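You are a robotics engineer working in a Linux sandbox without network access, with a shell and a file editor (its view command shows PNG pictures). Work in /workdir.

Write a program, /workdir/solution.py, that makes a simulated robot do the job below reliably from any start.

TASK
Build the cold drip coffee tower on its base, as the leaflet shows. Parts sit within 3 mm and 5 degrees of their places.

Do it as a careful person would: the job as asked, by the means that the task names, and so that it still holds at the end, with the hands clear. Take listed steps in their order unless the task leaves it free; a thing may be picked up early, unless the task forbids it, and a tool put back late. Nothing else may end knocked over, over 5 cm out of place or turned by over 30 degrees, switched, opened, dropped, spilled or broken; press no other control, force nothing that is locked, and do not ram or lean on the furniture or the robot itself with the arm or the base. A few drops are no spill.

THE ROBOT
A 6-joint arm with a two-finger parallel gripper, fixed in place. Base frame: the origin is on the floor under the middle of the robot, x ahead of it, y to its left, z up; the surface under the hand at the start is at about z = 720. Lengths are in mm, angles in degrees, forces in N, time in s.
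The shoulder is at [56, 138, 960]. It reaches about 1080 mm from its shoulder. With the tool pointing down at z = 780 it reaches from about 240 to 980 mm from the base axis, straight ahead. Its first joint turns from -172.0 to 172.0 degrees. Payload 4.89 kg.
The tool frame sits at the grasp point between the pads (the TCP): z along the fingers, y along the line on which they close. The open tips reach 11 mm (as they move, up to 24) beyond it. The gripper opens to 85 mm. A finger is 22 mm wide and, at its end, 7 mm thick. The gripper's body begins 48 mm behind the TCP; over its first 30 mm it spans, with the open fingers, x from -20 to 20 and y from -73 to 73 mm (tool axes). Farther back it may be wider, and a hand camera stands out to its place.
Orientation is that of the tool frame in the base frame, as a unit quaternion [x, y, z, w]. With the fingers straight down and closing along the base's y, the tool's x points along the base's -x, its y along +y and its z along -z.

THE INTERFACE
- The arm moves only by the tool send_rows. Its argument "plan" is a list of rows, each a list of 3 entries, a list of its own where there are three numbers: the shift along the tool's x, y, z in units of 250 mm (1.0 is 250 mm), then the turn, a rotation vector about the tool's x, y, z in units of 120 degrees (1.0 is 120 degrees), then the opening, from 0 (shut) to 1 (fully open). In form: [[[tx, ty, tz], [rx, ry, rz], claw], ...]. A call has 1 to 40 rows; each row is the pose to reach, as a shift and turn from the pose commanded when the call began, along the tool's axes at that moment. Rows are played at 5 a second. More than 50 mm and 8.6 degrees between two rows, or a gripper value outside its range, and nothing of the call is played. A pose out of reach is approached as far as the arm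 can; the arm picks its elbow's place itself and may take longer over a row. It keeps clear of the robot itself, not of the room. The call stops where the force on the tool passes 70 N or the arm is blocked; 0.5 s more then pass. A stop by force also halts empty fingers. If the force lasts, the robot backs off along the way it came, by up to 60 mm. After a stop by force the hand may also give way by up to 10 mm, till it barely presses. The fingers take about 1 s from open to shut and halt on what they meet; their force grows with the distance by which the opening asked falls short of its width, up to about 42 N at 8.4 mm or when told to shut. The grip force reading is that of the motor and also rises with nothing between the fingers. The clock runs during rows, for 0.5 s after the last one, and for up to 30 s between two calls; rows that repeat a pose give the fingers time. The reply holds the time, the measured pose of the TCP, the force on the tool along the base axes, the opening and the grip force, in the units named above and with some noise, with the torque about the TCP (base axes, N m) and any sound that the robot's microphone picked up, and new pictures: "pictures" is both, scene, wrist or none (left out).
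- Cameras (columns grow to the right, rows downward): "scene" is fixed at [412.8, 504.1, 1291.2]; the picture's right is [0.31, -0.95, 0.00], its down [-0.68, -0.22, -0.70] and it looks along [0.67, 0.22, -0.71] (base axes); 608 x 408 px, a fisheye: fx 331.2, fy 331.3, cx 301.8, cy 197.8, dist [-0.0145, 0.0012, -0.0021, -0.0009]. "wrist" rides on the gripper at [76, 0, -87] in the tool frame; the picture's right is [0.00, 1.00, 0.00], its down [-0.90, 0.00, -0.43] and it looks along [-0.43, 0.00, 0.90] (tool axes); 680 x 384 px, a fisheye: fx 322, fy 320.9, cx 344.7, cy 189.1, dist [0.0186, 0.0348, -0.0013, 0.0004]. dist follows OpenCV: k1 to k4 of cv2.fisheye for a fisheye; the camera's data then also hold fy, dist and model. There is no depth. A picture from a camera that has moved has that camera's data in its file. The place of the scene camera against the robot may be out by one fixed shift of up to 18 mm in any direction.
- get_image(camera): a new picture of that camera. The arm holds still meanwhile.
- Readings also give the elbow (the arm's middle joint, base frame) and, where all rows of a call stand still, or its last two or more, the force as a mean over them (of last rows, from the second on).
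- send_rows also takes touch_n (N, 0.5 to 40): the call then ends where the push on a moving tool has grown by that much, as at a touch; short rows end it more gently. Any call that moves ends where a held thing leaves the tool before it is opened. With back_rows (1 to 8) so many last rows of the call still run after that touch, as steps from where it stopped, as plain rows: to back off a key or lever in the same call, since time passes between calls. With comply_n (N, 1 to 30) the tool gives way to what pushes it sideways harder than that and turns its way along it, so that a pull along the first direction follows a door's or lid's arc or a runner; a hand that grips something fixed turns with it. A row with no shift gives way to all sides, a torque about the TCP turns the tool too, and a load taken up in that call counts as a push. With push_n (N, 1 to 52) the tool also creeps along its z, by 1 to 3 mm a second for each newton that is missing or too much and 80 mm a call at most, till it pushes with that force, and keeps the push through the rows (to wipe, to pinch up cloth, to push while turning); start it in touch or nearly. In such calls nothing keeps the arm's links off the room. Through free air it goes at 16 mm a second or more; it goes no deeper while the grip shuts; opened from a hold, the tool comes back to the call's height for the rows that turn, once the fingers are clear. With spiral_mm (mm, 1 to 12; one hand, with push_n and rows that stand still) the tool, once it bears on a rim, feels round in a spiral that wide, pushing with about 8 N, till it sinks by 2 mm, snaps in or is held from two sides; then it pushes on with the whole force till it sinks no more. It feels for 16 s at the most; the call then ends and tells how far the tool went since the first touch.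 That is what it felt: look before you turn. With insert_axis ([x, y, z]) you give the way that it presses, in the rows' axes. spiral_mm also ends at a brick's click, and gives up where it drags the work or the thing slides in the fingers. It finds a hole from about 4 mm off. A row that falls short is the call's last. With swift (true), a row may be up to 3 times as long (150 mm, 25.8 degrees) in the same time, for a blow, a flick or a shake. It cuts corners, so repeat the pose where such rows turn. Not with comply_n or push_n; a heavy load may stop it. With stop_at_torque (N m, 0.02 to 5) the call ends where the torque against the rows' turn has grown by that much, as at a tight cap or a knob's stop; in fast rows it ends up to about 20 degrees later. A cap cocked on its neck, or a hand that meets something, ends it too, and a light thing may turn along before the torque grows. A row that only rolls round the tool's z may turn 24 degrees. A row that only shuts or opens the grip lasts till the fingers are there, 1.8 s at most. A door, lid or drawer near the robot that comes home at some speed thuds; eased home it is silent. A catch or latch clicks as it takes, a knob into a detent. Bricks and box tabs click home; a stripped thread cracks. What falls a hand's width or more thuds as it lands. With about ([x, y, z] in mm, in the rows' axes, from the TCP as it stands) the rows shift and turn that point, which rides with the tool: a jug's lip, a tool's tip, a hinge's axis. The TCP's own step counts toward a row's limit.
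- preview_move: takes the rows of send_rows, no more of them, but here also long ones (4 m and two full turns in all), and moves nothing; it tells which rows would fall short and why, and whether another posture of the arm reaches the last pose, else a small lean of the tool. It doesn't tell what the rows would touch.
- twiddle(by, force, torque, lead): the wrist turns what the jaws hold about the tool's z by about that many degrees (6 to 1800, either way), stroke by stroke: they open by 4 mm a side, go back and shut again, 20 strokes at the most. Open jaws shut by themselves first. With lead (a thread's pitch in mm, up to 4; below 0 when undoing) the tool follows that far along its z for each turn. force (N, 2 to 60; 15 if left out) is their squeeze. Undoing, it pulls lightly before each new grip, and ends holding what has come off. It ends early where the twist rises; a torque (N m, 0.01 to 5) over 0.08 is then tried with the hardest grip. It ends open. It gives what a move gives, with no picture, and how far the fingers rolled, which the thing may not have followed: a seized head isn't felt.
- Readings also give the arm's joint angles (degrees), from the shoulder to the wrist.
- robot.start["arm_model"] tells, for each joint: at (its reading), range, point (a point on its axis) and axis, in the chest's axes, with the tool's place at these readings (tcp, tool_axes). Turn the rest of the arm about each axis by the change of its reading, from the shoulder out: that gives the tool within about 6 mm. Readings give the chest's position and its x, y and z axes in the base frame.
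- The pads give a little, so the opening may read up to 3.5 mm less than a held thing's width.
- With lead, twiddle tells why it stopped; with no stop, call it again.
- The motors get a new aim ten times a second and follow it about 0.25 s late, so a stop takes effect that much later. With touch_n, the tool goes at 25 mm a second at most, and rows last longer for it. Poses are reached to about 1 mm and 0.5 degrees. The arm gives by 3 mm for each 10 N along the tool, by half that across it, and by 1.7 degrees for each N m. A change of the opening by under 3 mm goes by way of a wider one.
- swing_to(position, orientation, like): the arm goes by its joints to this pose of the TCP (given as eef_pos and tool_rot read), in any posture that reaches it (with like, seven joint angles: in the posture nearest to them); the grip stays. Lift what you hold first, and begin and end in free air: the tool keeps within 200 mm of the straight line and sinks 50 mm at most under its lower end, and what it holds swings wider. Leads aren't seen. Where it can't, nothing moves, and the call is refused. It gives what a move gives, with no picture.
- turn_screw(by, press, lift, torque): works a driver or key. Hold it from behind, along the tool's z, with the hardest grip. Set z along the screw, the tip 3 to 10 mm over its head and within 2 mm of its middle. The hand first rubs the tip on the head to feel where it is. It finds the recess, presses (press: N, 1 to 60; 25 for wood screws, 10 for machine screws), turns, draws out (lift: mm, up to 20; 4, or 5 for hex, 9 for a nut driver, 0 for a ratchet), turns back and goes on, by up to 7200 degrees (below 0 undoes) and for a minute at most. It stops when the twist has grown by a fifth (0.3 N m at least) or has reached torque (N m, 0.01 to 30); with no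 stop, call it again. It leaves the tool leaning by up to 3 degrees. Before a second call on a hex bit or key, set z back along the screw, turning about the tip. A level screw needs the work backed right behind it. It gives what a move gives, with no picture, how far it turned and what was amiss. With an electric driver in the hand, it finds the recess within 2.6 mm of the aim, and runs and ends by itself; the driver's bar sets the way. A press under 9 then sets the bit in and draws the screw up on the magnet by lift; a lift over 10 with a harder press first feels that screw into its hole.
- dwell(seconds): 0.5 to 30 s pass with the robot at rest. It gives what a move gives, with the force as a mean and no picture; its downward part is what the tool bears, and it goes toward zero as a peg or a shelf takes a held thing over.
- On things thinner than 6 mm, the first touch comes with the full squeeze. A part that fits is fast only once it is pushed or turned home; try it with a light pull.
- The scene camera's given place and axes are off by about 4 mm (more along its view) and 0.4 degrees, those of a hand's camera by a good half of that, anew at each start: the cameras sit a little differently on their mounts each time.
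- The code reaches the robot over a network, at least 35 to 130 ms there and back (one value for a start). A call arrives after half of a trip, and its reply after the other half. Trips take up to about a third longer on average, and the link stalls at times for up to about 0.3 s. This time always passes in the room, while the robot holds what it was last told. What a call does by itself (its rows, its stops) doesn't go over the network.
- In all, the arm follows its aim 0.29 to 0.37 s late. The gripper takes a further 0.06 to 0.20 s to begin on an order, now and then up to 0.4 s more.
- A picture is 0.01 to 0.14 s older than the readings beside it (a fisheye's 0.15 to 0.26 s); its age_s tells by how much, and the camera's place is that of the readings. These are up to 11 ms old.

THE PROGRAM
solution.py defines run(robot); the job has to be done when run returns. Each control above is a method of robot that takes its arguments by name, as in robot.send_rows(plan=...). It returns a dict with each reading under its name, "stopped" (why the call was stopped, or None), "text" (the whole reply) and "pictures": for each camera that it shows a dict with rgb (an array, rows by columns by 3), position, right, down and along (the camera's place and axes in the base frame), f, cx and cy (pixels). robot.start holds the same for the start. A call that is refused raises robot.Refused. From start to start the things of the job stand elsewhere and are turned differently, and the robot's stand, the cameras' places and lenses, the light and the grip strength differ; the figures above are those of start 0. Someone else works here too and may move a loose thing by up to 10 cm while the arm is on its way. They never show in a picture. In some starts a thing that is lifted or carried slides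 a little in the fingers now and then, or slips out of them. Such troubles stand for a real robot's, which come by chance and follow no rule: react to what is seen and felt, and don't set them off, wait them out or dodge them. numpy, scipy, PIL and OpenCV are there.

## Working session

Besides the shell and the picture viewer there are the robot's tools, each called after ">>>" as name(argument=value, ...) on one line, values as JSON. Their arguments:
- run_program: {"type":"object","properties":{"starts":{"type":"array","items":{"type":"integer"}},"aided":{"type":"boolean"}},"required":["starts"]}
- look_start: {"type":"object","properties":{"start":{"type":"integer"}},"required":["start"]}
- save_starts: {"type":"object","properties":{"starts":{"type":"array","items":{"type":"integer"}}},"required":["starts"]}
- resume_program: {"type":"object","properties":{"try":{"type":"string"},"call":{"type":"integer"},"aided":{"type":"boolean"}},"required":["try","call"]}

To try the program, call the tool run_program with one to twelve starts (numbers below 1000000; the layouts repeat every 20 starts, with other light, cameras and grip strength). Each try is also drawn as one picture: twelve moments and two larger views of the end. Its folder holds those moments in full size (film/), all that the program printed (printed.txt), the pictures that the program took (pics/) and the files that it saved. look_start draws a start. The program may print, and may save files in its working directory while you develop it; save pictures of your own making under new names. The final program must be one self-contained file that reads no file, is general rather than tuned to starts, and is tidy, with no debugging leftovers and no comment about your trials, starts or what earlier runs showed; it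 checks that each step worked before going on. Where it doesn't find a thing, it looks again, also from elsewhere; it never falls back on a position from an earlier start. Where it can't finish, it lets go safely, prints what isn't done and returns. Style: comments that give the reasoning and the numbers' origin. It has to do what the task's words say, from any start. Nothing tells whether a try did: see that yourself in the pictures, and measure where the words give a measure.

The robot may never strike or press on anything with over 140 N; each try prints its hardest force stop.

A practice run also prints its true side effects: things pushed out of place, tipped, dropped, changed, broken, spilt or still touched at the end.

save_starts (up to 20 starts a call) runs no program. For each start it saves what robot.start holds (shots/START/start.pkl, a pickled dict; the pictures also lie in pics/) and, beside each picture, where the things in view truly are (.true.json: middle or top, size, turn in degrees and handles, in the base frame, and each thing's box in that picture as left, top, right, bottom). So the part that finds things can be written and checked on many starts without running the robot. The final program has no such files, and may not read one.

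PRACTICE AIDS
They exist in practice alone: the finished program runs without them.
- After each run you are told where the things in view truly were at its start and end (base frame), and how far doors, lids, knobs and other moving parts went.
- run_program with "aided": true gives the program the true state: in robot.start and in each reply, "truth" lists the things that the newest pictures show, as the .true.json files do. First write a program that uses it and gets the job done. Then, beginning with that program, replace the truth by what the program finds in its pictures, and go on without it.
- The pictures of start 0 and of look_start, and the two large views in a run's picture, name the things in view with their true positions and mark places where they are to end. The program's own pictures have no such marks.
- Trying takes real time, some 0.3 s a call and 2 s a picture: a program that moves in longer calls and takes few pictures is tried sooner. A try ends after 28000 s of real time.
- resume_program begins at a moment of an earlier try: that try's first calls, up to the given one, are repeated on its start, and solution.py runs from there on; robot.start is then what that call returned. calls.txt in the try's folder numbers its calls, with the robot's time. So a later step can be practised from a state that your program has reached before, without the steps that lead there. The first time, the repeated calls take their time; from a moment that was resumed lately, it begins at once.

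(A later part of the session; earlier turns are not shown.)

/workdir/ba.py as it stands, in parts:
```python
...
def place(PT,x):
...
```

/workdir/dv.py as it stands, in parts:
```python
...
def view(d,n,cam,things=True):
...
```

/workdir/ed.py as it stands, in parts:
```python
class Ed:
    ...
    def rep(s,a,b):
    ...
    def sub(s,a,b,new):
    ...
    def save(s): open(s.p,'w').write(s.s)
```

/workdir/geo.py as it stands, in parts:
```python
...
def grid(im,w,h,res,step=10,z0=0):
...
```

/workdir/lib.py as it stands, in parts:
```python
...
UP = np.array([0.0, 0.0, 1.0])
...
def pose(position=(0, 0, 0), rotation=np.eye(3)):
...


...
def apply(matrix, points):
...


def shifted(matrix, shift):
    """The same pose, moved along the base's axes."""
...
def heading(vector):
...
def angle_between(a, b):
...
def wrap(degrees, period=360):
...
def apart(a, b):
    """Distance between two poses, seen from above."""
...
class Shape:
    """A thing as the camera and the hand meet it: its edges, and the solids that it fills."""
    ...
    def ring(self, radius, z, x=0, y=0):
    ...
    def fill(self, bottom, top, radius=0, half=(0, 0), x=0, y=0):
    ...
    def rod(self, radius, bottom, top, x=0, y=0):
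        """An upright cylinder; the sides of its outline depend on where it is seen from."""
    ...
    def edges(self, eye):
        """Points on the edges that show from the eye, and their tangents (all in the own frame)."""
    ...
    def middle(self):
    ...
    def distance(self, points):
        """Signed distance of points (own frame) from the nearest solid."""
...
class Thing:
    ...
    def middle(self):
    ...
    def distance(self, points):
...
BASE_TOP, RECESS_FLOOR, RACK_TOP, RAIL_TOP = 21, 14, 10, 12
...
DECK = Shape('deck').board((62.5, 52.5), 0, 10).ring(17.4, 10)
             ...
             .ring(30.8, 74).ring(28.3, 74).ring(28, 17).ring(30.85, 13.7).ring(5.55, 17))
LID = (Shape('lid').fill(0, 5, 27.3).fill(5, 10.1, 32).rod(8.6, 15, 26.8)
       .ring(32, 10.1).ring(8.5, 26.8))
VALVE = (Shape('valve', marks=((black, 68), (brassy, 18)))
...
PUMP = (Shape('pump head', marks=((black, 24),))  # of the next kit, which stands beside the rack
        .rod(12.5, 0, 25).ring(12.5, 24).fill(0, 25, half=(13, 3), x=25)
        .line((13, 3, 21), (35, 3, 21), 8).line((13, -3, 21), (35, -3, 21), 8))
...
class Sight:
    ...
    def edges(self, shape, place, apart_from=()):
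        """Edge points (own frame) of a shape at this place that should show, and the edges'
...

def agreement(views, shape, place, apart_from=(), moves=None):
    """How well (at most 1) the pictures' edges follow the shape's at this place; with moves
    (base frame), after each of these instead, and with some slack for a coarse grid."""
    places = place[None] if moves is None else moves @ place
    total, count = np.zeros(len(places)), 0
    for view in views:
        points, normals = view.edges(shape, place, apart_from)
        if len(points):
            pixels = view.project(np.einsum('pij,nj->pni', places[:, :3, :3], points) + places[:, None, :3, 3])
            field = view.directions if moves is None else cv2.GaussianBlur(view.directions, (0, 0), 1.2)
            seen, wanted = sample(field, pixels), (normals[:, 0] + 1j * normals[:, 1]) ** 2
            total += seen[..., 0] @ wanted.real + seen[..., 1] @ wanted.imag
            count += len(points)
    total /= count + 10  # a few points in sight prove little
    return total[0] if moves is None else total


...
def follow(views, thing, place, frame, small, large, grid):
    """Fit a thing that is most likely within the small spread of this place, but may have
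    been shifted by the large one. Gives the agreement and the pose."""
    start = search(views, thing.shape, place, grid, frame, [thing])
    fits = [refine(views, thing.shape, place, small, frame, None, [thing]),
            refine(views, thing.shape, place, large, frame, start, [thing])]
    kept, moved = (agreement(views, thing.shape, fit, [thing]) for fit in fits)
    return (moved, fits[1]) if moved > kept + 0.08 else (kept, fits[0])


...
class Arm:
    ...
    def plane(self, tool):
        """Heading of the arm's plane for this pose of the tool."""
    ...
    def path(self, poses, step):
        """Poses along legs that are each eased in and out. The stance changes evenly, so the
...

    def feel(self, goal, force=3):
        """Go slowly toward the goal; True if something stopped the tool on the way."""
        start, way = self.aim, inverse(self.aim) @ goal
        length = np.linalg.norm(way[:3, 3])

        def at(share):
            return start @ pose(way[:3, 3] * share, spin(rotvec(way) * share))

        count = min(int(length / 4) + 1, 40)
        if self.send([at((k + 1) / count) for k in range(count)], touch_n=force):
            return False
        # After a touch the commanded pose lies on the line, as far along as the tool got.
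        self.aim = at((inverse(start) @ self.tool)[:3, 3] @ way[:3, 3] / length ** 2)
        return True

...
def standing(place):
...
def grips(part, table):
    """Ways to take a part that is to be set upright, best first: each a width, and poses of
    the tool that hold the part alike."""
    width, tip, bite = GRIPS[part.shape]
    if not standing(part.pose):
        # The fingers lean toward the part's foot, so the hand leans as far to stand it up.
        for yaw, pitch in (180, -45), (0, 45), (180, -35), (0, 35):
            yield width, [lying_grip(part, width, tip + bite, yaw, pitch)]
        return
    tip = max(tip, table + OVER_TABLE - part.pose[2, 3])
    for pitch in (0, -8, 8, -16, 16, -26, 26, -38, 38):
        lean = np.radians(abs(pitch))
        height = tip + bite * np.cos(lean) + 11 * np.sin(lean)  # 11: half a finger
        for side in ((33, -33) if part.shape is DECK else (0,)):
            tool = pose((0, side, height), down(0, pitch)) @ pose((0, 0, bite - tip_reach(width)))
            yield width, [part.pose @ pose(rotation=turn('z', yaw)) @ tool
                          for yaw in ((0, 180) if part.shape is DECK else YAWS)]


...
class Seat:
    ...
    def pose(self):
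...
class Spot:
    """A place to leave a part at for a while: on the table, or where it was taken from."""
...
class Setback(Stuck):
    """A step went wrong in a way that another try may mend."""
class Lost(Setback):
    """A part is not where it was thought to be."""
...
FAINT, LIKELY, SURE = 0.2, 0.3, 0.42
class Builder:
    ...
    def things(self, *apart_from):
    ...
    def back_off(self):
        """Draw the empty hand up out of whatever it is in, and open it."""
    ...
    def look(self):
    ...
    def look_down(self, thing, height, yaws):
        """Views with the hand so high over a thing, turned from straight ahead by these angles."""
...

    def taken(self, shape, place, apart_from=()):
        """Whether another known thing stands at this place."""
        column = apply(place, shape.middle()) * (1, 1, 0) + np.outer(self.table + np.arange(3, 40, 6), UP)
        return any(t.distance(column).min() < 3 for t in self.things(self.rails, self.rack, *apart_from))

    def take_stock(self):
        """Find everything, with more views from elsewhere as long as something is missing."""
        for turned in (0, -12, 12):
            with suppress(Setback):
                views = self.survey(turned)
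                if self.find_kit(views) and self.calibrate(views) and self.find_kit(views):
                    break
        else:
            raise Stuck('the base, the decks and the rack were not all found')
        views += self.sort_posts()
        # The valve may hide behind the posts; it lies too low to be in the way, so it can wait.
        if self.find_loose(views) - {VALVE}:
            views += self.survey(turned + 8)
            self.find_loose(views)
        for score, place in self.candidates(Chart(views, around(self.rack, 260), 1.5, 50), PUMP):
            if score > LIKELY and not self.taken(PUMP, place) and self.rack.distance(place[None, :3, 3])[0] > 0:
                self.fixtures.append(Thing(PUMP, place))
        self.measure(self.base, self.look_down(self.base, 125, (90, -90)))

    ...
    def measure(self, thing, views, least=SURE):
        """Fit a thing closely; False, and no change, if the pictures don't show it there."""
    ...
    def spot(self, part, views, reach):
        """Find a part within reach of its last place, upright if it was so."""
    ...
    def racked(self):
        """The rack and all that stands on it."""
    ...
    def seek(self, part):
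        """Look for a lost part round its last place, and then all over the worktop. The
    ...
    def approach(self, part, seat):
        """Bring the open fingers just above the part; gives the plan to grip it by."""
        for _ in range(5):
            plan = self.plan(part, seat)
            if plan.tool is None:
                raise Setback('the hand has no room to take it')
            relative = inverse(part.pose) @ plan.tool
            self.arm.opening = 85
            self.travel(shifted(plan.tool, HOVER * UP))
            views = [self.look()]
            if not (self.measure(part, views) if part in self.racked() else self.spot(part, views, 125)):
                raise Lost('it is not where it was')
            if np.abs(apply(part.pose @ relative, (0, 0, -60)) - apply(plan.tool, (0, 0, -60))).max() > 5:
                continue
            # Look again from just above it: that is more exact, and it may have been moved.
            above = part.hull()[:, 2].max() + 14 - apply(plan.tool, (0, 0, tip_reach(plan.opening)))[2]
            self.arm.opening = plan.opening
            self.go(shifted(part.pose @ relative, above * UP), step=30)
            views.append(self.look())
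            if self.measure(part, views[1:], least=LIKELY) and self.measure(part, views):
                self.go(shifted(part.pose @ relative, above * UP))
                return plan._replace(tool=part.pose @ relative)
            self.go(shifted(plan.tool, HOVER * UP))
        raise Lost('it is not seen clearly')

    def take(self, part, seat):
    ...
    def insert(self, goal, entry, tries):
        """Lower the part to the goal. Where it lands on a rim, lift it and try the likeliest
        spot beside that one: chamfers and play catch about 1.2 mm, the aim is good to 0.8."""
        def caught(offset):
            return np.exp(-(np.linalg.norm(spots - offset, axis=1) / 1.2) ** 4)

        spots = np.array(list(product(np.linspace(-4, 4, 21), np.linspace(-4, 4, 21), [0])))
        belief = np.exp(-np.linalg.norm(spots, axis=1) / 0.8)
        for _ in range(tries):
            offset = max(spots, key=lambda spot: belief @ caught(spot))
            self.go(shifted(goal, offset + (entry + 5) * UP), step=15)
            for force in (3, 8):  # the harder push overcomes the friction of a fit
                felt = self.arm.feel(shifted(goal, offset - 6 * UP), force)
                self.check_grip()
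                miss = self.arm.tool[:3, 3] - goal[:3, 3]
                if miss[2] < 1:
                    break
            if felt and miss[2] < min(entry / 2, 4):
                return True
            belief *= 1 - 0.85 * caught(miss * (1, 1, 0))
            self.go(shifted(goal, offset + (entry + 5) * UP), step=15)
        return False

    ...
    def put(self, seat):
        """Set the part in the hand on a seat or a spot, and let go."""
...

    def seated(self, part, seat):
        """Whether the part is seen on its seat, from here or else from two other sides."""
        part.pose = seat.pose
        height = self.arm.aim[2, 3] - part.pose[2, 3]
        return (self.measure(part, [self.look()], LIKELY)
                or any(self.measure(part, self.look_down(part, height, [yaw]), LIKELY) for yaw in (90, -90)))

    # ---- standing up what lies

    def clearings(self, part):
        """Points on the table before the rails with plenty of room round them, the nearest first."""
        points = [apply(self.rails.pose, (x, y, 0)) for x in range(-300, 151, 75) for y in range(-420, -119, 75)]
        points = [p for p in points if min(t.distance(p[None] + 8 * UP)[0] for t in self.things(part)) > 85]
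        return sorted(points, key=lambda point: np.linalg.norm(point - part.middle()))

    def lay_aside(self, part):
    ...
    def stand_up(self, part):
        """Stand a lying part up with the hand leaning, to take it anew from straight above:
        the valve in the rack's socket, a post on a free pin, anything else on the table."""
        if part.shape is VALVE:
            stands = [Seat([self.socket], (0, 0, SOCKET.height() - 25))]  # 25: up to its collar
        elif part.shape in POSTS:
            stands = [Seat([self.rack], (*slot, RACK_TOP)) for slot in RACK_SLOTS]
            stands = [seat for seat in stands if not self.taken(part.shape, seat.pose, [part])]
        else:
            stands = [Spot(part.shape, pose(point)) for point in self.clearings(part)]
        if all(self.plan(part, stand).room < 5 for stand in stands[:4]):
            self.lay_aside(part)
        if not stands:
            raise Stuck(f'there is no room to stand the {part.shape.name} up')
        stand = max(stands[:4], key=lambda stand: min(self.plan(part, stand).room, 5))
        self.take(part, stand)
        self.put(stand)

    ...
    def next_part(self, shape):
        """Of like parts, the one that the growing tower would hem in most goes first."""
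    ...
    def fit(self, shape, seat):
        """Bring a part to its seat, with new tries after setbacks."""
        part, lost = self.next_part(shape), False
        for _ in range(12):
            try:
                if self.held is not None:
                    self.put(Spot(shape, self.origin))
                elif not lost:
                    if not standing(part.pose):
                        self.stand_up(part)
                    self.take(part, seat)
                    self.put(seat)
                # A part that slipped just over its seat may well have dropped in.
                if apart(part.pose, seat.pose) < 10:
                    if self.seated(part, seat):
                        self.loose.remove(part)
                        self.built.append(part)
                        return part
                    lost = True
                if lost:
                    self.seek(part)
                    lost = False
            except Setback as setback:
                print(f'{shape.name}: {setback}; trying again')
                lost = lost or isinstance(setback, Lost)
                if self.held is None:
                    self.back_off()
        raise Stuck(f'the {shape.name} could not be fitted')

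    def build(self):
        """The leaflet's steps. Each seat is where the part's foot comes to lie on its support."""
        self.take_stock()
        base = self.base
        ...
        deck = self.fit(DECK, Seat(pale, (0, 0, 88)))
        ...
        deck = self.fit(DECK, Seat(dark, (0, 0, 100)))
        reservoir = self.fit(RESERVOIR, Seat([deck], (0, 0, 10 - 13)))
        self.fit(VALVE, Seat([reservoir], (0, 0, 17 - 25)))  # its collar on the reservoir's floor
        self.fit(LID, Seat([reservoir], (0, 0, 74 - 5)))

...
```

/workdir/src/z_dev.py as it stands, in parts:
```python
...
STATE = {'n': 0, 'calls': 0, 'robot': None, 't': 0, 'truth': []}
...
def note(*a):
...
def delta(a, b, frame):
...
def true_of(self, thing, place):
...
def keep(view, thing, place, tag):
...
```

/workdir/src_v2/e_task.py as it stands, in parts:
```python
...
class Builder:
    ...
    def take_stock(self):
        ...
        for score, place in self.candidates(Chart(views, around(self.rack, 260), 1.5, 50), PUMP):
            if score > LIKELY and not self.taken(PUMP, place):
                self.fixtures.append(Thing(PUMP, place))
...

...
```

View /workdir/v/a.png

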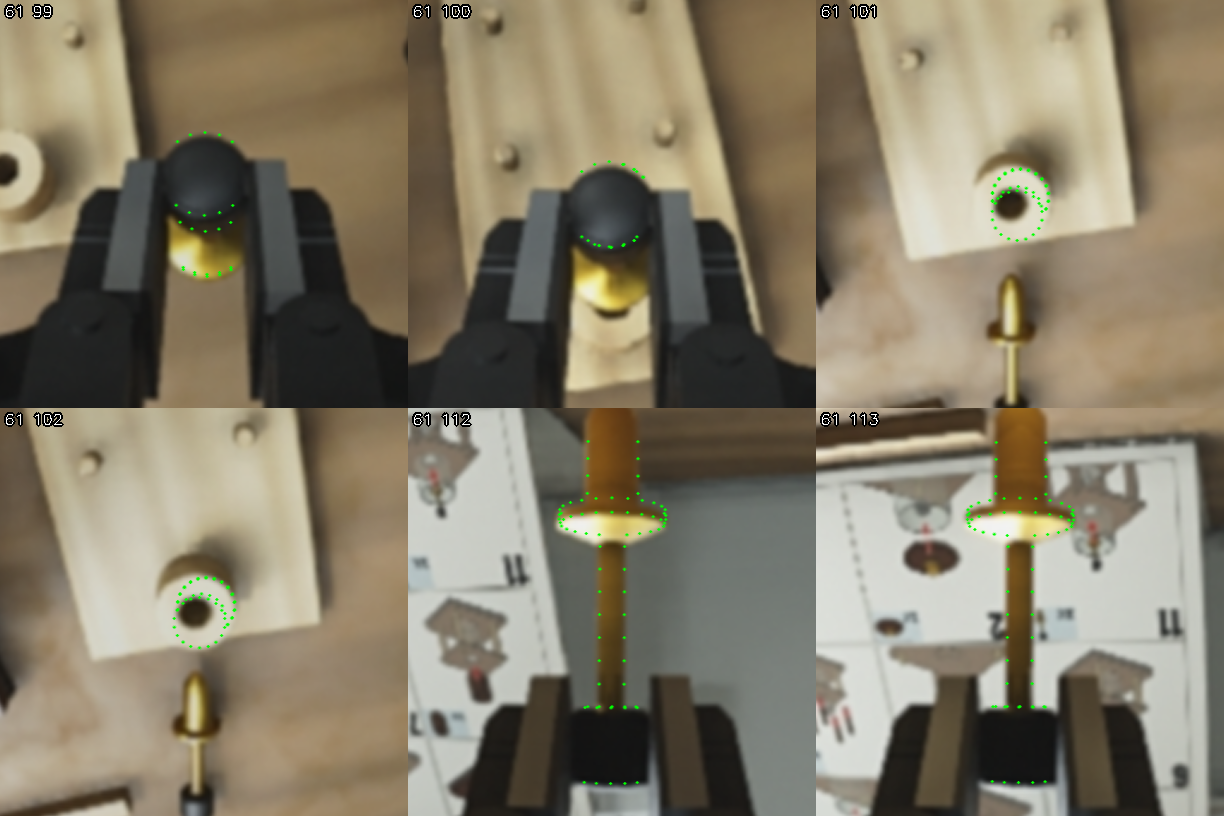

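```bash
cd /workdir && cat > /tmp/e5.py <<'E'
import sys; sys.path.insert(0,'/workdir')
from ed import Ed
b=Ed('src/b_parts.py')
b.rep('''LID = (Shape('lid').fill(0, 5, 27.3).fill(5, 10.1, 32).rod(8.6, 15, 26.8)
       .ring(32, 10.1).ring(8.5, 26.8))''','''LID = (Shape('lid').fill(0, 6.2, 27.3).fill(6.2, 10.1, 32).rod(9, 10.1, 26.5)
       .ring(32, 6.2).ring(32, 10.1).ring(8.6, 26.5))''')
b.save()
c=Ed('src/c_vision.py')
c.sub("def agreement(","    places = place[None]",'''def agreement(views, shape, place, apart_from=(), moves=None, expected=0):
    """How well (at most 1) the pictures' edges follow the shape's at this place; with moves
    (base frame), after each of these instead, and with some slack for a coarse grid.
    If fewer points than expected show, the missing ones count as not found."""
''')
c.rep("total /= count + 10","total /= max(count, expected) + 10")
c.rep('''    kept, moved = (agreement(views, thing.shape, fit, [thing]) for fit in fits)
''','''    # A shift must not win merely by hiding the edges that fit worst.
    expected = sum(len(view.edges(thing.shape, fits[0], [thing])[0]) for view in views)
    kept, moved = (agreement(views, thing.shape, fit, [thing], None, expected) for fit in fits)
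''')
c.save()
d=Ed('src/d_arm.py')
d.rep('''    def feel(self, goal, force=3):
        """Go slowly toward the goal; True if something stopped the tool on the way."""''','''    def feel(self, goal, force=3, step=4):
        """Go toward the goal in short steps; True if something stopped the tool on the way."""''')
d.rep("int(length / 4) + 1","int(length / step) + 1")
d.save()
e=Ed('src/e_task.py')
e.rep('''        # The fingers lean toward the part's foot, so the hand leans as far to stand it up.
        for yaw, pitch in (180, -45), (0, 45), (180, -35), (0, 35):''','''        # The fingers lean toward the part's foot, so the hand leans as far to stand it up.
        # The first two ways show the camera the part's side, the others only its top.
        for yaw, pitch in (0, 45), (0, 35), (180, -45), (180, -35):''')
e.sub("    def taken(self","    def take_stock",'''    def taken(self, shape, place, apart_from=()):
        """Whether another known thing stands at this place."""
        bottom = place[:3, 3] + 3 * UP if standing(place) else apply(place, shape.middle()) - 3 * UP
        column = bottom + np.outer(np.arange(0, 40, 6), UP)
        return any(t.distance(column).min() < 2 for t in self.things(self.rails, *apart_from))

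''')
e.rep("if score > LIKELY and not self.taken(PUMP, place) and self.rack.distance(place[None, :3, 3])[0] > 0:","if score > LIKELY and not self.taken(PUMP, place):")
e.rep("not self.taken(part.shape, seat.pose, [part])]","not self.taken(part.shape, seat.pose, [part, self.rack])]")
e.rep("raise Setback('the hand has no room to take it')","raise Lost('the hand has no room to take it there')")
e.rep('''            if not (self.measure(part, views) if part in self.racked() else self.spot(part, views, 125)):
''','''            perched = part in self.racked() or standing(part.pose) and part.pose[2, 3] > self.table + RAIL_TOP + 1
            if not (self.measure(part, views) if perched else self.spot(part, views, 125)):
''')
e.rep('''            for force in (3, 8):  # the harder push overcomes the friction of a fit
                felt = self.arm.feel(shifted(goal, offset - 6 * UP), force)
''','''            for force, step in pushes:
                felt = self.arm.feel(shifted(goal, offset - 6 * UP), force, step)
''')
e.rep('''        spots = np.array(list(product(np.linspace(-4, 4, 21)''','''        # A harder push helps a pin along its chamfer. The shallow plugs of the cork and the lid
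        # have none, and would only be tilted in the fingers.
        pushes = ((3, 4), (8, 4)) if entry > 8 else ((3, 1.2),)
        spots = np.array(list(product(np.linspace(-4, 4, 21)''')
e.sub("    def seated(self","    # ---- standing up",'''    def inspect(self, part, seat):
        """Measure a part on its seat from two sides, which tells its height too."""
        part.pose, spins = seat.pose, part.shape is DECK
        views, tool = [self.look()], self.arm.aim
        yaw = wrap(heading(tool[:3, 1]) - 90 - self.arm.plane(tool))
        views += self.look_down(part, tool[2, 3] - seat.pose[2, 3], [yaw - np.copysign(110, yaw)])
        score, fit = follow(views, part, seat.pose, seat.pose, (1, 1, 0, 0.2, 0.2, spins), (1.5, 1.5, 3, 3, 3, 2 * spins),
                            {0: (-4, 4, 1), 1: (-4, 4, 1), 2: (0, 8, 2)})
        note('inspect', part.shape.name, score, delta(seat.pose, fit, pose(seat.pose[:3, 3])), STATE['follow'], true_of(self, part, fit))  # DEV
        keep(views[0], part, fit, 'inspect'), keep(views[1], part, fit, 'inspect')  # DEV
        if score < LIKELY:
            raise Lost('it is not seen on its seat')
        part.pose = fit
        if np.linalg.norm(fit[:3, 3] - seat.pose[:3, 3]) > 3 or angle_between(fit[:3, 2], UP) > 5:
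            raise Setback('it does not sit right')

''')
e.sub("        part, lost = self.next_part(shape), False","            except Setback as setback:",'''        part, lost, arrived = self.next_part(shape), False, False
        for _ in range(12):
            try:
                if self.held is not None:
                    self.put(Spot(shape, self.origin))
                elif arrived:  # also when it slipped just over the seat: it may have dropped in
                    self.inspect(part, seat)
                    self.loose.remove(part)
                    self.built.append(part)
                    return part
                elif lost:
                    self.seek(part)
                    lost = False
                else:
                    if not standing(part.pose):
                        self.stand_up(part)
                    self.take(part, seat)
                    self.put(seat)
''')
e.rep('''                if self.held is None:
                    self.back_off()
''','''                if self.held is None:
                    self.back_off()
            arrived = not arrived and apart(part.pose, seat.pose) < 10
''')
e.rep("(0, 0, 10 - 13)","(0, 0, 10 - 12)").rep("(0, 0, 74 - 5)","(0, 0, 74 - 6)")
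e.save()
E
python3 /tmp/e5.py; ./build.sh; sed -n '/def fit/,/def build/p' lib.py
```

```text
    def fitted(x):
        # Light and background shift an outline by some 0.2 mm in or out; that is no sign of depth.
        swell = 1 + x[-1] * 0.2 / shape.girth()
        return nudged(place, x[:-1] @ scale, frame) @ np.diag([swell, swell, 1, 1])

    x = np.append(np.zeros(len(free)) if start is None else start[free] / np.take(spread, free), 0)
    for reach in (3, 2, 1.5):
        found = sightings(views, shape, nudged(place, x[:-1] @ scale, frame), reach, apart_from)
        x = settle(lambda x: misfit(found, fitted(x)), x, reach, 40)
    return nudged(place, x[:-1] @ scale, frame)


def agreement(views, shape, place, apart_from=(), moves=None, expected=0):
    """How well (at most 1) the pictures' edges follow the shape's at this place; with moves
    (base frame), after each of these instead, and with some slack for a coarse grid.
    If fewer points than expected show, the missing ones count as not found."""
    places = place[None] if moves is None else moves @ place
    total, count = np.zeros(len(places)), 0
    for view in views:
        points, normals = view.edges(shape, place, apart_from)
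        if len(points):
            pixels = view.project(np.einsum('pij,nj->pni', places[:, :3, :3], points) + places[:, None, :3, 3])
            field = view.directions if moves is None else cv2.GaussianBlur(view.directions, (0, 0), 1.2)
            seen, wanted = sample(field, pixels), (normals[:, 0] + 1j * normals[:, 1]) ** 2
            total += seen[..., 0] @ wanted.real + seen[..., 1] @ wanted.imag
            count += len(points)
    total /= max(count, expected) + 10  # a few points in sight prove little
    return total[0] if moves is None else total


def search(views, shape, place, grid, frame=None, apart_from=()):
    """The best change (as in nudged) on a grid, which maps some of the six to (from, to, step)."""
    frame = place if frame is None else frame
    axes = [np.arange(grid[k][0], grid[k][1] + 1e-6, grid[k][2]) if k in grid else [0] for k in range(6)]
    changes = np.stack(np.meshgrid(*axes, indexing='ij'), -1).reshape(-1, 6)
    moves = np.tile(np.eye(4), (len(changes), 1, 1))
    moves[:, :3, :3], moves[:, :3, 3] = spin(changes[:, 3:]), changes[:, :3]
    return changes[agreement(views, shape, place, apart_from, frame @ moves @ inverse(frame)).argmax()]


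def follow(views, thing, place, frame, small, large, grid):
    """Fit a thing that is most likely within the small spread of this place, but may have
    been shifted by the large one. Gives the agreement and the pose."""
    start = search(views, thing.shape, place, grid, frame, [thing])
    fits = [refine(views, thing.shape, place, small, frame, None, [thing]),
            refine(views, thing.shape, place, large, frame, start, [thing])]
    # A shift must not win merely by hiding the edges that fit worst.
    expected = sum(len(view.edges(thing.shape, fits[0], [thing])[0]) for view in views)
    kept, moved = (agreement(views, thing.shape, fit, [thing], None, expected) for fit in fits)
    return (moved, fits[1]) if moved > kept + 0.08 else (kept, fits[0])


def calibrate(camera, views, things):
    """Correct the camera's mount so that level things of known height agree in all the views."""
    def places(x):
        camera.correct(x[:6] * (3, 3, 4, 0.3, 0.3, 0.3))  # the mount's spread, as specified
        return [t.pose @ pose((5 * dx, 5 * dy, 0), turn('z', 3 * yaw))
                for t, (dx, dy, yaw) in zip(things, x[6:].reshape(-1, 3))]

    def alone(view, thing):
        grid = {0: (-15, 15, 1), 1: (-15, 15, 1), 2: (-6, 6, 3)}
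        start = search([view], thing.shape, thing.pose, grid, None, [thing])
        place = refine([view], thing.shape, thing.pose, (5, 5, 4, 0, 0, 1), None, start, [thing])
        return sightings([view], thing.shape, place, 2, [thing])

    # At first two views may disagree by 12 mm, so each finds the edges by a fit of its own.
    x = np.zeros(6 + 3 * len(things))
    camera.correct(x[:6])
    found = [[entry for view in views for entry in alone(view, thing)] for thing in things]
    for reach in (40, 15, 6, 3, 2, 1.5):
        if reach <= 3:
            found = [sightings(views, t.shape, place, reach, [t]) for t, place in zip(things, places(x))]
        x = settle(lambda x: np.concatenate([*map(misfit, found, places(x))]), x, reach, 400)
    for thing, place in zip(things, places(x)):
        thing.pose = place


# ---------------------------------------------------------------- the arm

# Link lengths from robot.start["arm_model"]: upper arm, forearm, the wrist's offset to the
# left of the arm's plane, the wrist's middle link, and from the last joint to the TCP.
UPPER_ARM, FOREARM, OFFSET, WRIST, HAND = 425, 392, 134, 100, 242
LINK_RADIUS = 48  # the wrist's housings measure about 42; the rest is margin
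MAST = (-260, -55)  # from the shoulder: where preview_move finds the robot's body behind the elbow


def hand_spheres(width):
    """The hand as spheres (x, y, z, radius) in the tool frame; the fingers as bare points."""
    tip, pad = tip_reach(width), width / 2
    half = [(x, pad + out, tip - back, 0) for x in (-11, 0, 11)
            for out, back in ((0, 0), (7, 0), (0, 13), (11.5, 13), (11.5, 26), (11.5, 40))]
    half += [(x, pad + 19, tip - 55, 14) for x in (-5, 5)]
    half += [(0, 22, -70, 22), (0, 38 + width / 5, -70, 22)]
    middle = [(0, 0, -70, 22), (0, 0, -112, 46), (0, 0, -155, 48), (45, 0, -110, 28), (78, 0, -102, 32)]
    return np.array(half + [(x, -y, z, r) for x, y, z, r in half] + middle)


class Arm:
    """Moves the hand, and tells where it has room to."""

    def __init__(self, robot):
        self.robot, self.reply = robot, robot.start
        self.aim = self.tool  # the pose last commanded, from which rows count
        self.opening = 85
        self.shoulder = np.add(robot.start['chest position'], robot.start['arm_model']['point'][0])

    @property
    def tool(self):
        return reading_pose(self.reply)

    @property
    def width(self):
        return self.reply['width']

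    def plane(self, tool):
        """Heading of the arm's plane for this pose of the tool."""
        out = apply(tool, (0, 0, -HAND)) - self.shoulder
        return heading(out) - np.degrees(np.arcsin(OFFSET / max(np.hypot(*out[:2]), OFFSET)))

    def links(self, tool):
        """Points along wrist and forearm in the start's posture; None where that can't reach."""
        wrist, left = apply(tool, (0, 0, -HAND)), turn('z', self.plane(tool))[:, 1]
        back = np.cross(left, tool[:3, 2])
        bend = wrist + WRIST * unit(back)
        span = bend - OFFSET * left - self.shoulder
        length = np.linalg.norm(span)
        # Keep off the stretched and the folded elbow, the wrist's singularity and the roll's stop.
        if (not 190 < length < UPPER_ARM + FOREARM - 8 or np.linalg.norm(back) < 0.35
                or np.hypot(*(wrist - self.shoulder)[:2]) < 230 or angle_between(back, tool[:3, 0]) > 166):
            return None
        along = (UPPER_ARM ** 2 - FOREARM ** 2 + length ** 2) / (2 * length)
        elbow = along * unit(span) + np.sqrt(UPPER_ARM ** 2 - along ** 2) * np.cross(unit(span), left)
        if np.linalg.norm((elbow + OFFSET * left)[:2] - MAST) < 118:
            return None
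        joints = [apply(tool, (0, 0, 45 - HAND)), wrist, bend, self.shoulder + span, self.shoulder + elbow]
        return np.vstack([np.linspace(a, b, n) for a, b, n in zip(joints, joints[1:], (2, 3, 4, 9))])

    def room(self, tools, width, things, table, load=None):
        """The least gap to the things over these poses; load: points (tool frame) of what is held.
        The fingers' height over the table is the caller's care."""
        hand, spheres = hand_spheres(width), []
        if load is not None:
            hand = np.vstack([hand, np.c_[load, np.zeros(len(load))]])
        for tool in tools:
            links = self.links(tool)
            if links is None:
                return -np.inf
            spheres += [np.c_[apply(tool, hand[:, :3]), hand[:, 3]], np.c_[links, np.full(len(links), LINK_RADIUS)]]
        centres, radii = np.split(np.vstack(spheres), [3], 1)
        gaps = [(centres[:, 2:] - radii - table)[radii > 0]]
        gaps += [thing.distance(centres) - radii[:, 0] for thing in things]
        return min(gap.min() for gap in gaps)

    def stance(self, tool):
        """A pose as distance, bearing and height from the shoulder, heading of the arm's plane,
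        and the wrist's three turns from straight down; the last of these is the roll."""
        out, plane = tool[:3, 3] - self.shoulder, self.plane(tool)
        wrist = Rotation.from_matrix(turn('z', -plane) @ tool[:3, :3] @ down(0))
        return np.r_[np.hypot(*out[:2]), heading(out), out[2], plane, wrist.as_euler('YXZ', degrees=True)]

    def path(self, poses, step):
        """Poses along legs that are each eased in and out. The stance changes evenly, so the
        hand goes round the robot's body, and never through the roll's stop."""
        def unfold(stances):
            bearing = np.radians(stances[:, 1])
            places = np.c_[stances[:, 0] * np.cos(bearing), stances[:, 0] * np.sin(bearing), stances[:, 2]]
            return places + self.shoulder, (Rotation.from_euler('z', stances[:, 3:4], degrees=True)
                                            * Rotation.from_euler('YXZ', stances[:, 4:], degrees=True)
                                            * Rotation.from_matrix(down(0)))

        result, stances = [], [self.stance(p) for p in poses]
        for a, b in zip(stances, stances[1:]):
            places, axes = unfold(np.linspace(a, b, 11))
            tenth = max(np.linalg.norm(np.diff(places, axis=0), axis=1).max() / step,
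                        np.degrees((axes[:-1].inv() * axes[1:]).magnitude().max()) / 8.3)  # 8.6 are allowed
            t = np.linspace(0, 1, int(15 * tenth) + 2)[1:]  # easing makes the middle 1.5 times as fast
            places, axes = unfold(a + np.outer(t * t * (3 - 2 * t), b - a))
            result += map(pose, places, axes.as_matrix())
        return result

    def rows(self, poses):
        rows, last = [], np.zeros(3)
        for change in inverse(self.aim) @ poses:
            vector = rotvec(change)
            # Past half a turn, the rotation vector has to go on the way it came.
            last = min(vector, vector - 360 * unit(vector), key=lambda v: np.linalg.norm(v - last))
            rows.append([(change[:3, 3] / 250).tolist(), (last / 120).tolist(), min(self.opening / 85, 1.0)])
        return rows

    def reaches(self, poses):
        """Whether the robot itself finds the way through these poses within its reach."""
        way = self.path([self.aim, *poses], 48)
        rows = self.rows(way[::-(len(way) // 40 + 1)][::-1])
        return 'every row is in reach' in self.robot.preview_move(plan=rows)['text']

    def send(self, poses, **options):
        self.reply = self.robot.send_rows(plan=self.rows(poses), **options)
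        self.aim = self.tool if self.reply['stopped'] else poses[-1]
        return not self.reply['stopped']

    def play(self, poses):
        """Send poses in calls of 40 rows and less than half a turn; False if one was stopped."""
        while poses:
            turned = [np.linalg.norm(rotvec(inverse(self.aim) @ p)) > 160 for p in poses[:40]]
            count = turned.index(True) if any(turned) else len(turned)
            if not self.send(poses[:count]):
                return False
            poses = poses[count:]
        return True

    def move(self, *poses, step=48):
        """Go through these poses. False if the arm was stopped or the last one isn't reached."""
        for _ in range(3):
            if not self.play(self.path([self.aim, *poses], step)):
                return False
            if self.error() > 2.5:
                self.send([self.aim])  # it may not have come to rest yet
            if self.error() < 3:
                # Each move lands up to 1 mm off at random, so a small miss is only partly believed.
                miss = inverse(self.aim) @ self.tool
                self.aim = self.aim @ pose(miss[:3, 3] / 2, spin(rotvec(miss) / 3))
                return True
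            self.aim, poses = self.tool, poses[-1:]
        return False

    def error(self):
        """How far the tool is from its aim; a degree counts as 2 mm."""
        miss = inverse(self.aim) @ self.tool
        return max(np.linalg.norm(miss[:3, 3]), 2 * np.linalg.norm(rotvec(miss)))

    def feel(self, goal, force=3, step=4):
        """Go toward the goal in short steps; True if something stopped the tool on the way."""
        start, way = self.aim, inverse(self.aim) @ goal
        length = np.linalg.norm(way[:3, 3])

        def at(share):
            return start @ pose(way[:3, 3] * share, spin(rotvec(way) * share))

        count = min(int(length / step) + 1, 40)
        if self.send([at((k + 1) / count) for k in range(count)], touch_n=force):
            return False
        # After a touch the commanded pose lies on the line, as far along as the tool got.
        self.aim = at((inverse(start) @ self.tool)[:3, 3] @ way[:3, 3] / length ** 2)
        return True

    def grip(self, opening):
        self.opening = opening
        self.send([self.aim] * 2)

    def picture(self):
        """A picture with the arm at rest: it is older than the readings that go with it."""
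        for _ in range(3):
            before = self.tool
            self.send([self.aim], pictures='wrist')
            if np.linalg.norm(self.tool[:3, 3] - before[:3, 3]) < 1:
                break
        return self.reply


# ---------------------------------------------------------------- how things rest

# The two circles (height on the axis, radius) that a part rolls on when it lies on its side.
ROLLS_ON = {VALVE: ((26, 9.8), (74, 7.3)), SPREADER: ((3, 21.8), (39, 4.8)),
            PALE_POST: ((0, 8.3), (88, 8.3)), DARK_POST: ((0, 8.3), (100, 8.3)),
            GLASS: ((0, 28.5), (66, 28.5)), CHAMBER: ((14, 26), (76, 26)), RESERVOIR: ((13, 31), (74, 31))}


def standing(place):
    return place[2, 2] > np.cos(np.radians(25))


def centred(shape, place):
    """The same way of resting, with the thing's middle over the origin."""
    return shifted(place, -apply(place, shape.middle()) * (1, 1, 0))


def lying(shape, levels):
    """A part on its side with its axis toward x and its two circles resting at these levels."""
    (z1, r1), (z2, r2) = ROLLS_ON[shape]
    slope = np.arctan((r2 - r1) / (z2 - z1)) + np.arcsin((levels[1] - levels[0]) / (z2 - z1))
    height = levels[0] + r1 * np.cos(slope) - z1 * np.sin(slope)
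    return centred(shape, pose(height * UP, turn('y', 90 - np.degrees(slope))))


def rests(shape, table):
    """The ways in which a loose thing may rest, the usual one first. What lies on its side
    may do so with either end on the rack."""
    upright = [pose((table + z) * UP) for z in {DECK: (RAIL_TOP, 0), VALVE: ()}.get(shape, (0,))]
< truncated lines 289-681 >
...ck that a thing belongs to again, in case it was moved."""
        group = self.built if thing in self.built else self.racked()
        board = [t for t in group if t.shape in (BASE, DECK, RACK)][-1]
        views = self.look_down(board, 220, (70, -70))
        chart = Chart(views, around(board, 125), 1.5, 130)
        score, place = max(self.candidates(chart, board.shape, [centred(board.shape, board.pose)], group),
                           key=lambda entry: entry[0], default=(0, None))
        if score < SURE:
            raise Setback(f'the {board.shape.name} is not seen')
        move = place @ inverse(board.pose)
        for member in group:
            member.pose = move @ member.pose
        for view in views:
            view.screen(self.things())
        return views

    def seek(self, part):
        """Look for a lost part round its last place, and then all over the worktop. The
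        likeliest places get a close look."""
        if part in self.racked() and self.measure(part, self.relocate(part)):
            return
        ways, tried = rests(part.shape, self.table), []
        part.pose = shifted(ways[0], part.middle() * (1, 1, 0))
        self.loose.remove(part)
        try:
            for turned in (None, 0, -12, 12):
                chart = (Chart(self.look_down(part, 260, (-70, 70)), around(part, 250), 1.5, 90) if turned is None
                         else Chart(self.survey(turned), WORKTOP, 2, 90))
                guesses = [place for score, place in self.candidates(chart, part.shape, ways)
                           if score > FAINT and not self.taken(part.shape, place)]
                for guess in islice((g for g in guesses if all(apart(g, place) > 40 for place in tried)), 3):
                    tried.append(guess)
                    part.pose = guess
                    if self.spot(part, self.look_down(part, 160, (-60, 60)), 70):
                        return
        finally:
            self.loose.append(part)
        raise Stuck(f'the {part.shape.name} is nowhere to be seen')

    # ---- taking

    def best_of(self, tools, width, apart_from=()):
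        """Of poses to come down on, the one with most room, as (room, pose). 12 mm are room
        enough; then the one with the wrist nearest to the middle of its roll is best."""
        tools = sorted(tools, key=lambda t: abs(self.arm.stance(t)[6]))
        best = (-np.inf, tools[0])
        for tool in tools:
            way = [shifted(tool, height * UP) for height in (0, 20, 50, HOVER)]
            gap = self.arm.room(way, width, self.things(*apart_from), self.table)
            if gap > best[0] + 1:
                best = gap, tool
            if gap >= 12:
                break
        return best

    def plan(self, part, seat):
        """The first way to take a part that has 5 mm of room both there and at its seat, or
        else the one that has most."""
        best = Plan(0, None, None, None)
        ways = grips(part, self.table) if standing(seat.pose) else flat_grips(part)
        for (width, tools), spare in product(ways, (16, 8)):
            opening = min(width + spare, 85)
            gap, tool = self.best_of(tools, opening, [part])
            if gap > best.room + 0.5:
                gap = min(gap, self.best_of(seat.tools(inverse(tool) @ part.pose), width + 7, [part, *seat.touched()])[0])
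                if gap > best.room + 0.5:
                    best = Plan(gap, tool, width, opening)
            if best.room >= 5:
                break
        return best

    def approach(self, part, seat):
        """Bring the open fingers just above the part; gives the plan to grip it by."""
        for _ in range(5):
            plan = self.plan(part, seat)
            if plan.tool is None:
                raise Lost('the hand has no room to take it there')
            relative = inverse(part.pose) @ plan.tool
            self.arm.opening = 85
            self.travel(shifted(plan.tool, HOVER * UP))
            views = [self.look()]
            perched = part in self.racked() or standing(part.pose) and part.pose[2, 3] > self.table + RAIL_TOP + 1
            if not (self.measure(part, views) if perched else self.spot(part, views, 125)):
                raise Lost('it is not where it was')
            if np.abs(apply(part.pose @ relative, (0, 0, -60)) - apply(plan.tool, (0, 0, -60))).max() > 5:
                continue
            # Look again from just above it: that is more exact, and it may have been moved.
            above = part.hull()[:, 2].max() + 14 - apply(plan.tool, (0, 0, tip_reach(plan.opening)))[2]
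            self.arm.opening = plan.opening
            self.go(shifted(part.pose @ relative, above * UP), step=30)
            views.append(self.look())
            if self.measure(part, views[1:], least=LIKELY) and self.measure(part, views):
                self.go(shifted(part.pose @ relative, above * UP))
                return plan._replace(tool=part.pose @ relative)
            self.go(shifted(plan.tool, HOVER * UP))
        raise Lost('it is not seen clearly')

    def take(self, part, seat):
        _, tool, width, opening = self.approach(part, seat)
        if self.arm.feel(tool) and self.arm.tool[2, 3] > tool[2, 3] + 2:
            self.rise(HOVER)
            raise Setback('the fingers met something')
        at = self.arm.tool
        self.arm.grip(0)
        if not width - 5 < self.arm.width < width + 2:
            self.arm.grip(opening)
            self.rise(HOVER)
            raise Lost('the fingers did not close on it')
        # The pads centre the part between them, and a deck's hole centres it on the finger too.
        miss = (inverse(at) @ tool)[:3, 3] * (part.shape is not DECK, 0, 1)
        self.held, self.hold, self.width, self.origin = part, pose(miss) @ inverse(tool) @ part.pose, width, part.pose
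        self.rise(HOVER)

    # ---- placing

    def check_hold(self):
        """Look how the part sits in the fingers, where it may have slid; gives the view."""
        view, part = self.look(), self.held
        pads = view.tool @ pose((0, 0, tip_reach(self.width) - GRIPS[part.shape].bite))
        wide = part.shape is DECK
        score, place = follow([view], part, view.tool @ self.hold, pads,
                              (0.5, 0.4 + wide, 0.3, 0.3, 0.5, wide), (1.5, 0.4 + wide, 4, 0.5 + 2 * wide, 4, 2 * wide),
                              {0: (-6, 6, 1), 2: (-3, 14, 1), 4: (-16, 16, 2)})
        if score >= LIKELY:
            self.hold = inverse(view.tool) @ place
        return view

    def viewpoint(self, goal, seat):
        """A pose near the seat from which the camera sees it past the part in the hand."""
        ahead, aside = unit(-goal[:3, 0] * (1, 1, 0)), goal[:3, 1]
        options = []
        for lift, forward, side in product((45, 90), (0, 35, 70), (0, 70, -70, 115, -115)):
            tool = shifted(goal, (seat.entry + lift) * UP + forward * ahead + side * aside)
            screens = [t for t in self.things(self.held) if not t.shape.clear] + [Thing(self.held.shape, tool @ self.hold)]
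            sight = Sight(self.camera, tool, self.arm.width, screens)
            seen = sum(len(sight.edges(t.shape, t.pose, [t])[0]) for t in seat.supports)
            options.append((seen / np.sqrt(np.linalg.norm(sight.eye[:3, 3] - seat.pose[:3, 3])), tool))
        options.sort(key=lambda entry: -entry[0])
        return next((tool for _, tool in options if self.room([tool]) > 15), shifted(goal, HOVER * UP))

    def insert(self, goal, entry, tries):
        """Lower the part to the goal. Where it lands on a rim, lift it and try the likeliest
        spot beside that one: chamfers and play catch about 1.2 mm, the aim is good to 0.8."""
        def caught(offset):
            return np.exp(-(np.linalg.norm(spots - offset, axis=1) / 1.2) ** 4)

        # A harder push helps a pin along its chamfer. The shallow plugs of the cork and the lid
        # have none, and would only be tilted in the fingers.
        pushes = ((3, 4), (8, 4)) if entry > 8 else ((3, 1.2),)
        spots = np.array(list(product(np.linspace(-4, 4, 21), np.linspace(-4, 4, 21), [0])))
        belief = np.exp(-np.linalg.norm(spots, axis=1) / 0.8)
        for _ in range(tries):
            offset = max(spots, key=lambda spot: belief @ caught(spot))
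            self.go(shifted(goal, offset + (entry + 5) * UP), step=15)
            for force, step in pushes:
                felt = self.arm.feel(shifted(goal, offset - 6 * UP), force, step)
                self.check_grip()
                miss = self.arm.tool[:3, 3] - goal[:3, 3]
                if miss[2] < 1:
                    break
            if felt and miss[2] < min(entry / 2, 4):
                return True
            belief *= 1 - 0.85 * caught(miss * (1, 1, 0))
            self.go(shifted(goal, offset + (entry + 5) * UP), step=15)
        return False

    def release(self):
        """Open just enough, and draw the hand straight up."""
        self.held = None
        self.arm.grip(min(self.width + 7, 85))
        self.rise(HOVER - 15)
        self.arm.grip(85)

    def put(self, seat):
        """Set the part in the hand on a seat or a spot, and let go."""
        part = self.held
        for tries in (3, 6, 9):
            gap, goal = self.best_of(seat.tools(self.hold), self.width + 7, [part, *seat.touched()])
            if gap < 0:
                raise Setback('the hand has no room to set it down')
            turned = inverse(seat.pose) @ goal @ self.hold
            if seat.supports:
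                self.travel(self.viewpoint(goal, seat))
                view = self.check_hold()
                if not any([self.measure(support, [view], LIKELY) for support in seat.supports]):
                    self.relocate(seat.supports[0])
            self.travel(shifted(seat.pose @ turned @ inverse(self.hold), (seat.entry + 22) * UP))
            self.check_hold()
            if self.insert(seat.pose @ turned @ inverse(self.hold), seat.entry, tries):
                part.pose = seat.pose @ turned
                return self.release()
            self.rise(25)
        raise Setback('it does not go in')

    def inspect(self, part, seat):
        """Measure a part on its seat from two sides, which tells its height too."""
        part.pose, spins = seat.pose, part.shape is DECK
        views, tool = [self.look()], self.arm.aim
        yaw = wrap(heading(tool[:3, 1]) - 90 - self.arm.plane(tool))
        views += self.look_down(part, tool[2, 3] - seat.pose[2, 3], [yaw - np.copysign(110, yaw)])
        score, fit = follow(views, part, seat.pose, seat.pose, (1, 1, 0, 0.2, 0.2, spins), (1.5, 1.5, 3, 3, 3, 2 * spins),
                            {0: (-4, 4, 1), 1: (-4, 4, 1), 2: (0, 8, 2)})
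        if score < LIKELY:
            raise Lost('it is not seen on its seat')
        part.pose = fit
        if np.linalg.norm(fit[:3, 3] - seat.pose[:3, 3]) > 3 or angle_between(fit[:3, 2], UP) > 5:
            raise Setback('it does not sit right')

    # ---- standing up what lies

    def clearings(self, part):
        """Points on the table before the rails with plenty of room round them, the nearest first."""
        points = [apply(self.rails.pose, (x, y, 0)) for x in range(-300, 151, 75) for y in range(-420, -119, 75)]
        points = [p for p in points if min(t.distance(p[None] + 8 * UP)[0] for t in self.things(part)) > 85]
        return sorted(points, key=lambda point: np.linalg.norm(point - part.middle()))

    def lay_aside(self, part):
        """Move a lying part that is hemmed in to where the hand can take it to stand it up."""
        flat = lying(part.shape, (0, 0))
        for point, yaw in product(self.clearings(part), sorted(wrap(YAWS[::3]), key=abs)):
            there = Thing(part.shape, pose(point, turn('z', heading(part.pose[:3, 2]) + yaw)) @ flat)
            if any(self.best_of(tools, width + 16, [part])[0] >= 12 for width, tools in grips(there, self.table)):
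                spot = Spot(part.shape, there.pose)
                if self.plan(part, spot).tool is not None:
                    self.take(part, spot)
                    return self.put(spot)

    def stand_up(self, part):
        """Stand a lying part up with the hand leaning, to take it anew from straight above:
        the valve in the rack's socket, a post on a free pin, anything else on the table."""
        if part.shape is VALVE:
            stands = [Seat([self.socket], (0, 0, SOCKET.height() - 25))]  # 25: up to its collar
        elif part.shape in POSTS:
            stands = [Seat([self.rack], (*slot, RACK_TOP)) for slot in RACK_SLOTS]
            stands = [seat for seat in stands if not self.taken(part.shape, seat.pose, [part, self.rack])]
        else:
            stands = [Spot(part.shape, pose(point)) for point in self.clearings(part)]
        if all(self.plan(part, stand).room < 5 for stand in stands[:4]):
            self.lay_aside(part)
        if not stands:
            raise Stuck(f'there is no room to stand the {part.shape.name} up')
        stand = max(stands[:4], key=lambda stand: min(self.plan(part, stand).room, 5))
        self.take(part, stand)
        self.put(stand)

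    # ---- building

    def next_part(self, shape):
        """Of like parts, the one that the growing tower would hem in most goes first."""
        def room(part):
            tools = next(grips(part, self.table))[1]
            return max(self.arm.room([tool], 85, [Thing(TOWER, self.base.pose)], -np.inf) for tool in tools)

        if not any(t.shape is shape for t in self.loose):
            self.loose.append(Thing(shape, pose(self.socket.pose[:3, 3] - 50 * UP)))
            self.seek(self.loose[-1])
        return min((t for t in self.loose if t.shape is shape), key=room)

    def fit(self, shape, seat):
        """Bring a part to its seat, with new tries after setbacks."""
        part, lost, arrived = self.next_part(shape), False, False
        for _ in range(12):
            try:
                if self.held is not None:
                    self.put(Spot(shape, self.origin))
                elif arrived:  # also when it slipped just over the seat: it may have dropped in
                    self.inspect(part, seat)
                    self.loose.remove(part)
                    self.built.append(part)
                    return part
                elif lost:
                    self.seek(part)
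                    lost = False
                else:
                    if not standing(part.pose):
                        self.stand_up(part)
                    self.take(part, seat)
                    self.put(seat)
            except Setback as setback:
                print(f'{shape.name}: {setback}; trying again')
                lost = lost or isinstance(setback, Lost)
                if self.held is None:
                    self.back_off()
            arrived = not arrived and apart(part.pose, seat.pose) < 10
        raise Stuck(f'the {shape.name} could not be fitted')

    def build(self):
```

```bash
cd /workdir && ls && wc -l src/*.py solution.py && cat build.sh
```

```text
__pycache__
ba.py
build.sh
det.py
dimfit.py
dims.py
dv.py
ed.py
fake.py
fakev.py
geo.py
lg.sh
lib.py
lib0.py
m2.py
maps.py
meas.py
mont.py
o0.txt
o1.txt
pics
resume.py
runs
shots
sol_old.py
solution.py
src
src_v1
src_v2
start0
stats.py
t1.py
t10.py
t11.py
t12.py
t13.py
t14.py
t15.py
t16.py
t17.py
t18.py
t19.py
t2.py
t20.py
t21.py
t22.py
t23.py
t3.py
t4.py
t5.py
t6.py
t7.py
t8.py
t9.py
tr.py
v
    78 src/a_head.py
   172 src/b_parts.py
   331 src/c_vision.py
   183 src/d_arm.py
   771 src/e_task.py
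    90 src/z_dev.py
  1625 solution.py
  3250 total
#!/bin/sh
# dev: with logging; final: DEV lines stripped
cd /workdir
cat src/[a-y]_*.py | grep -v '# DEV$' > lib.py
if [ "$1" = final ]; then cp lib.py solution.py; else cat src/[a-z]_*.py > solution.py; fi
python3 -m py_compile solution.py
```

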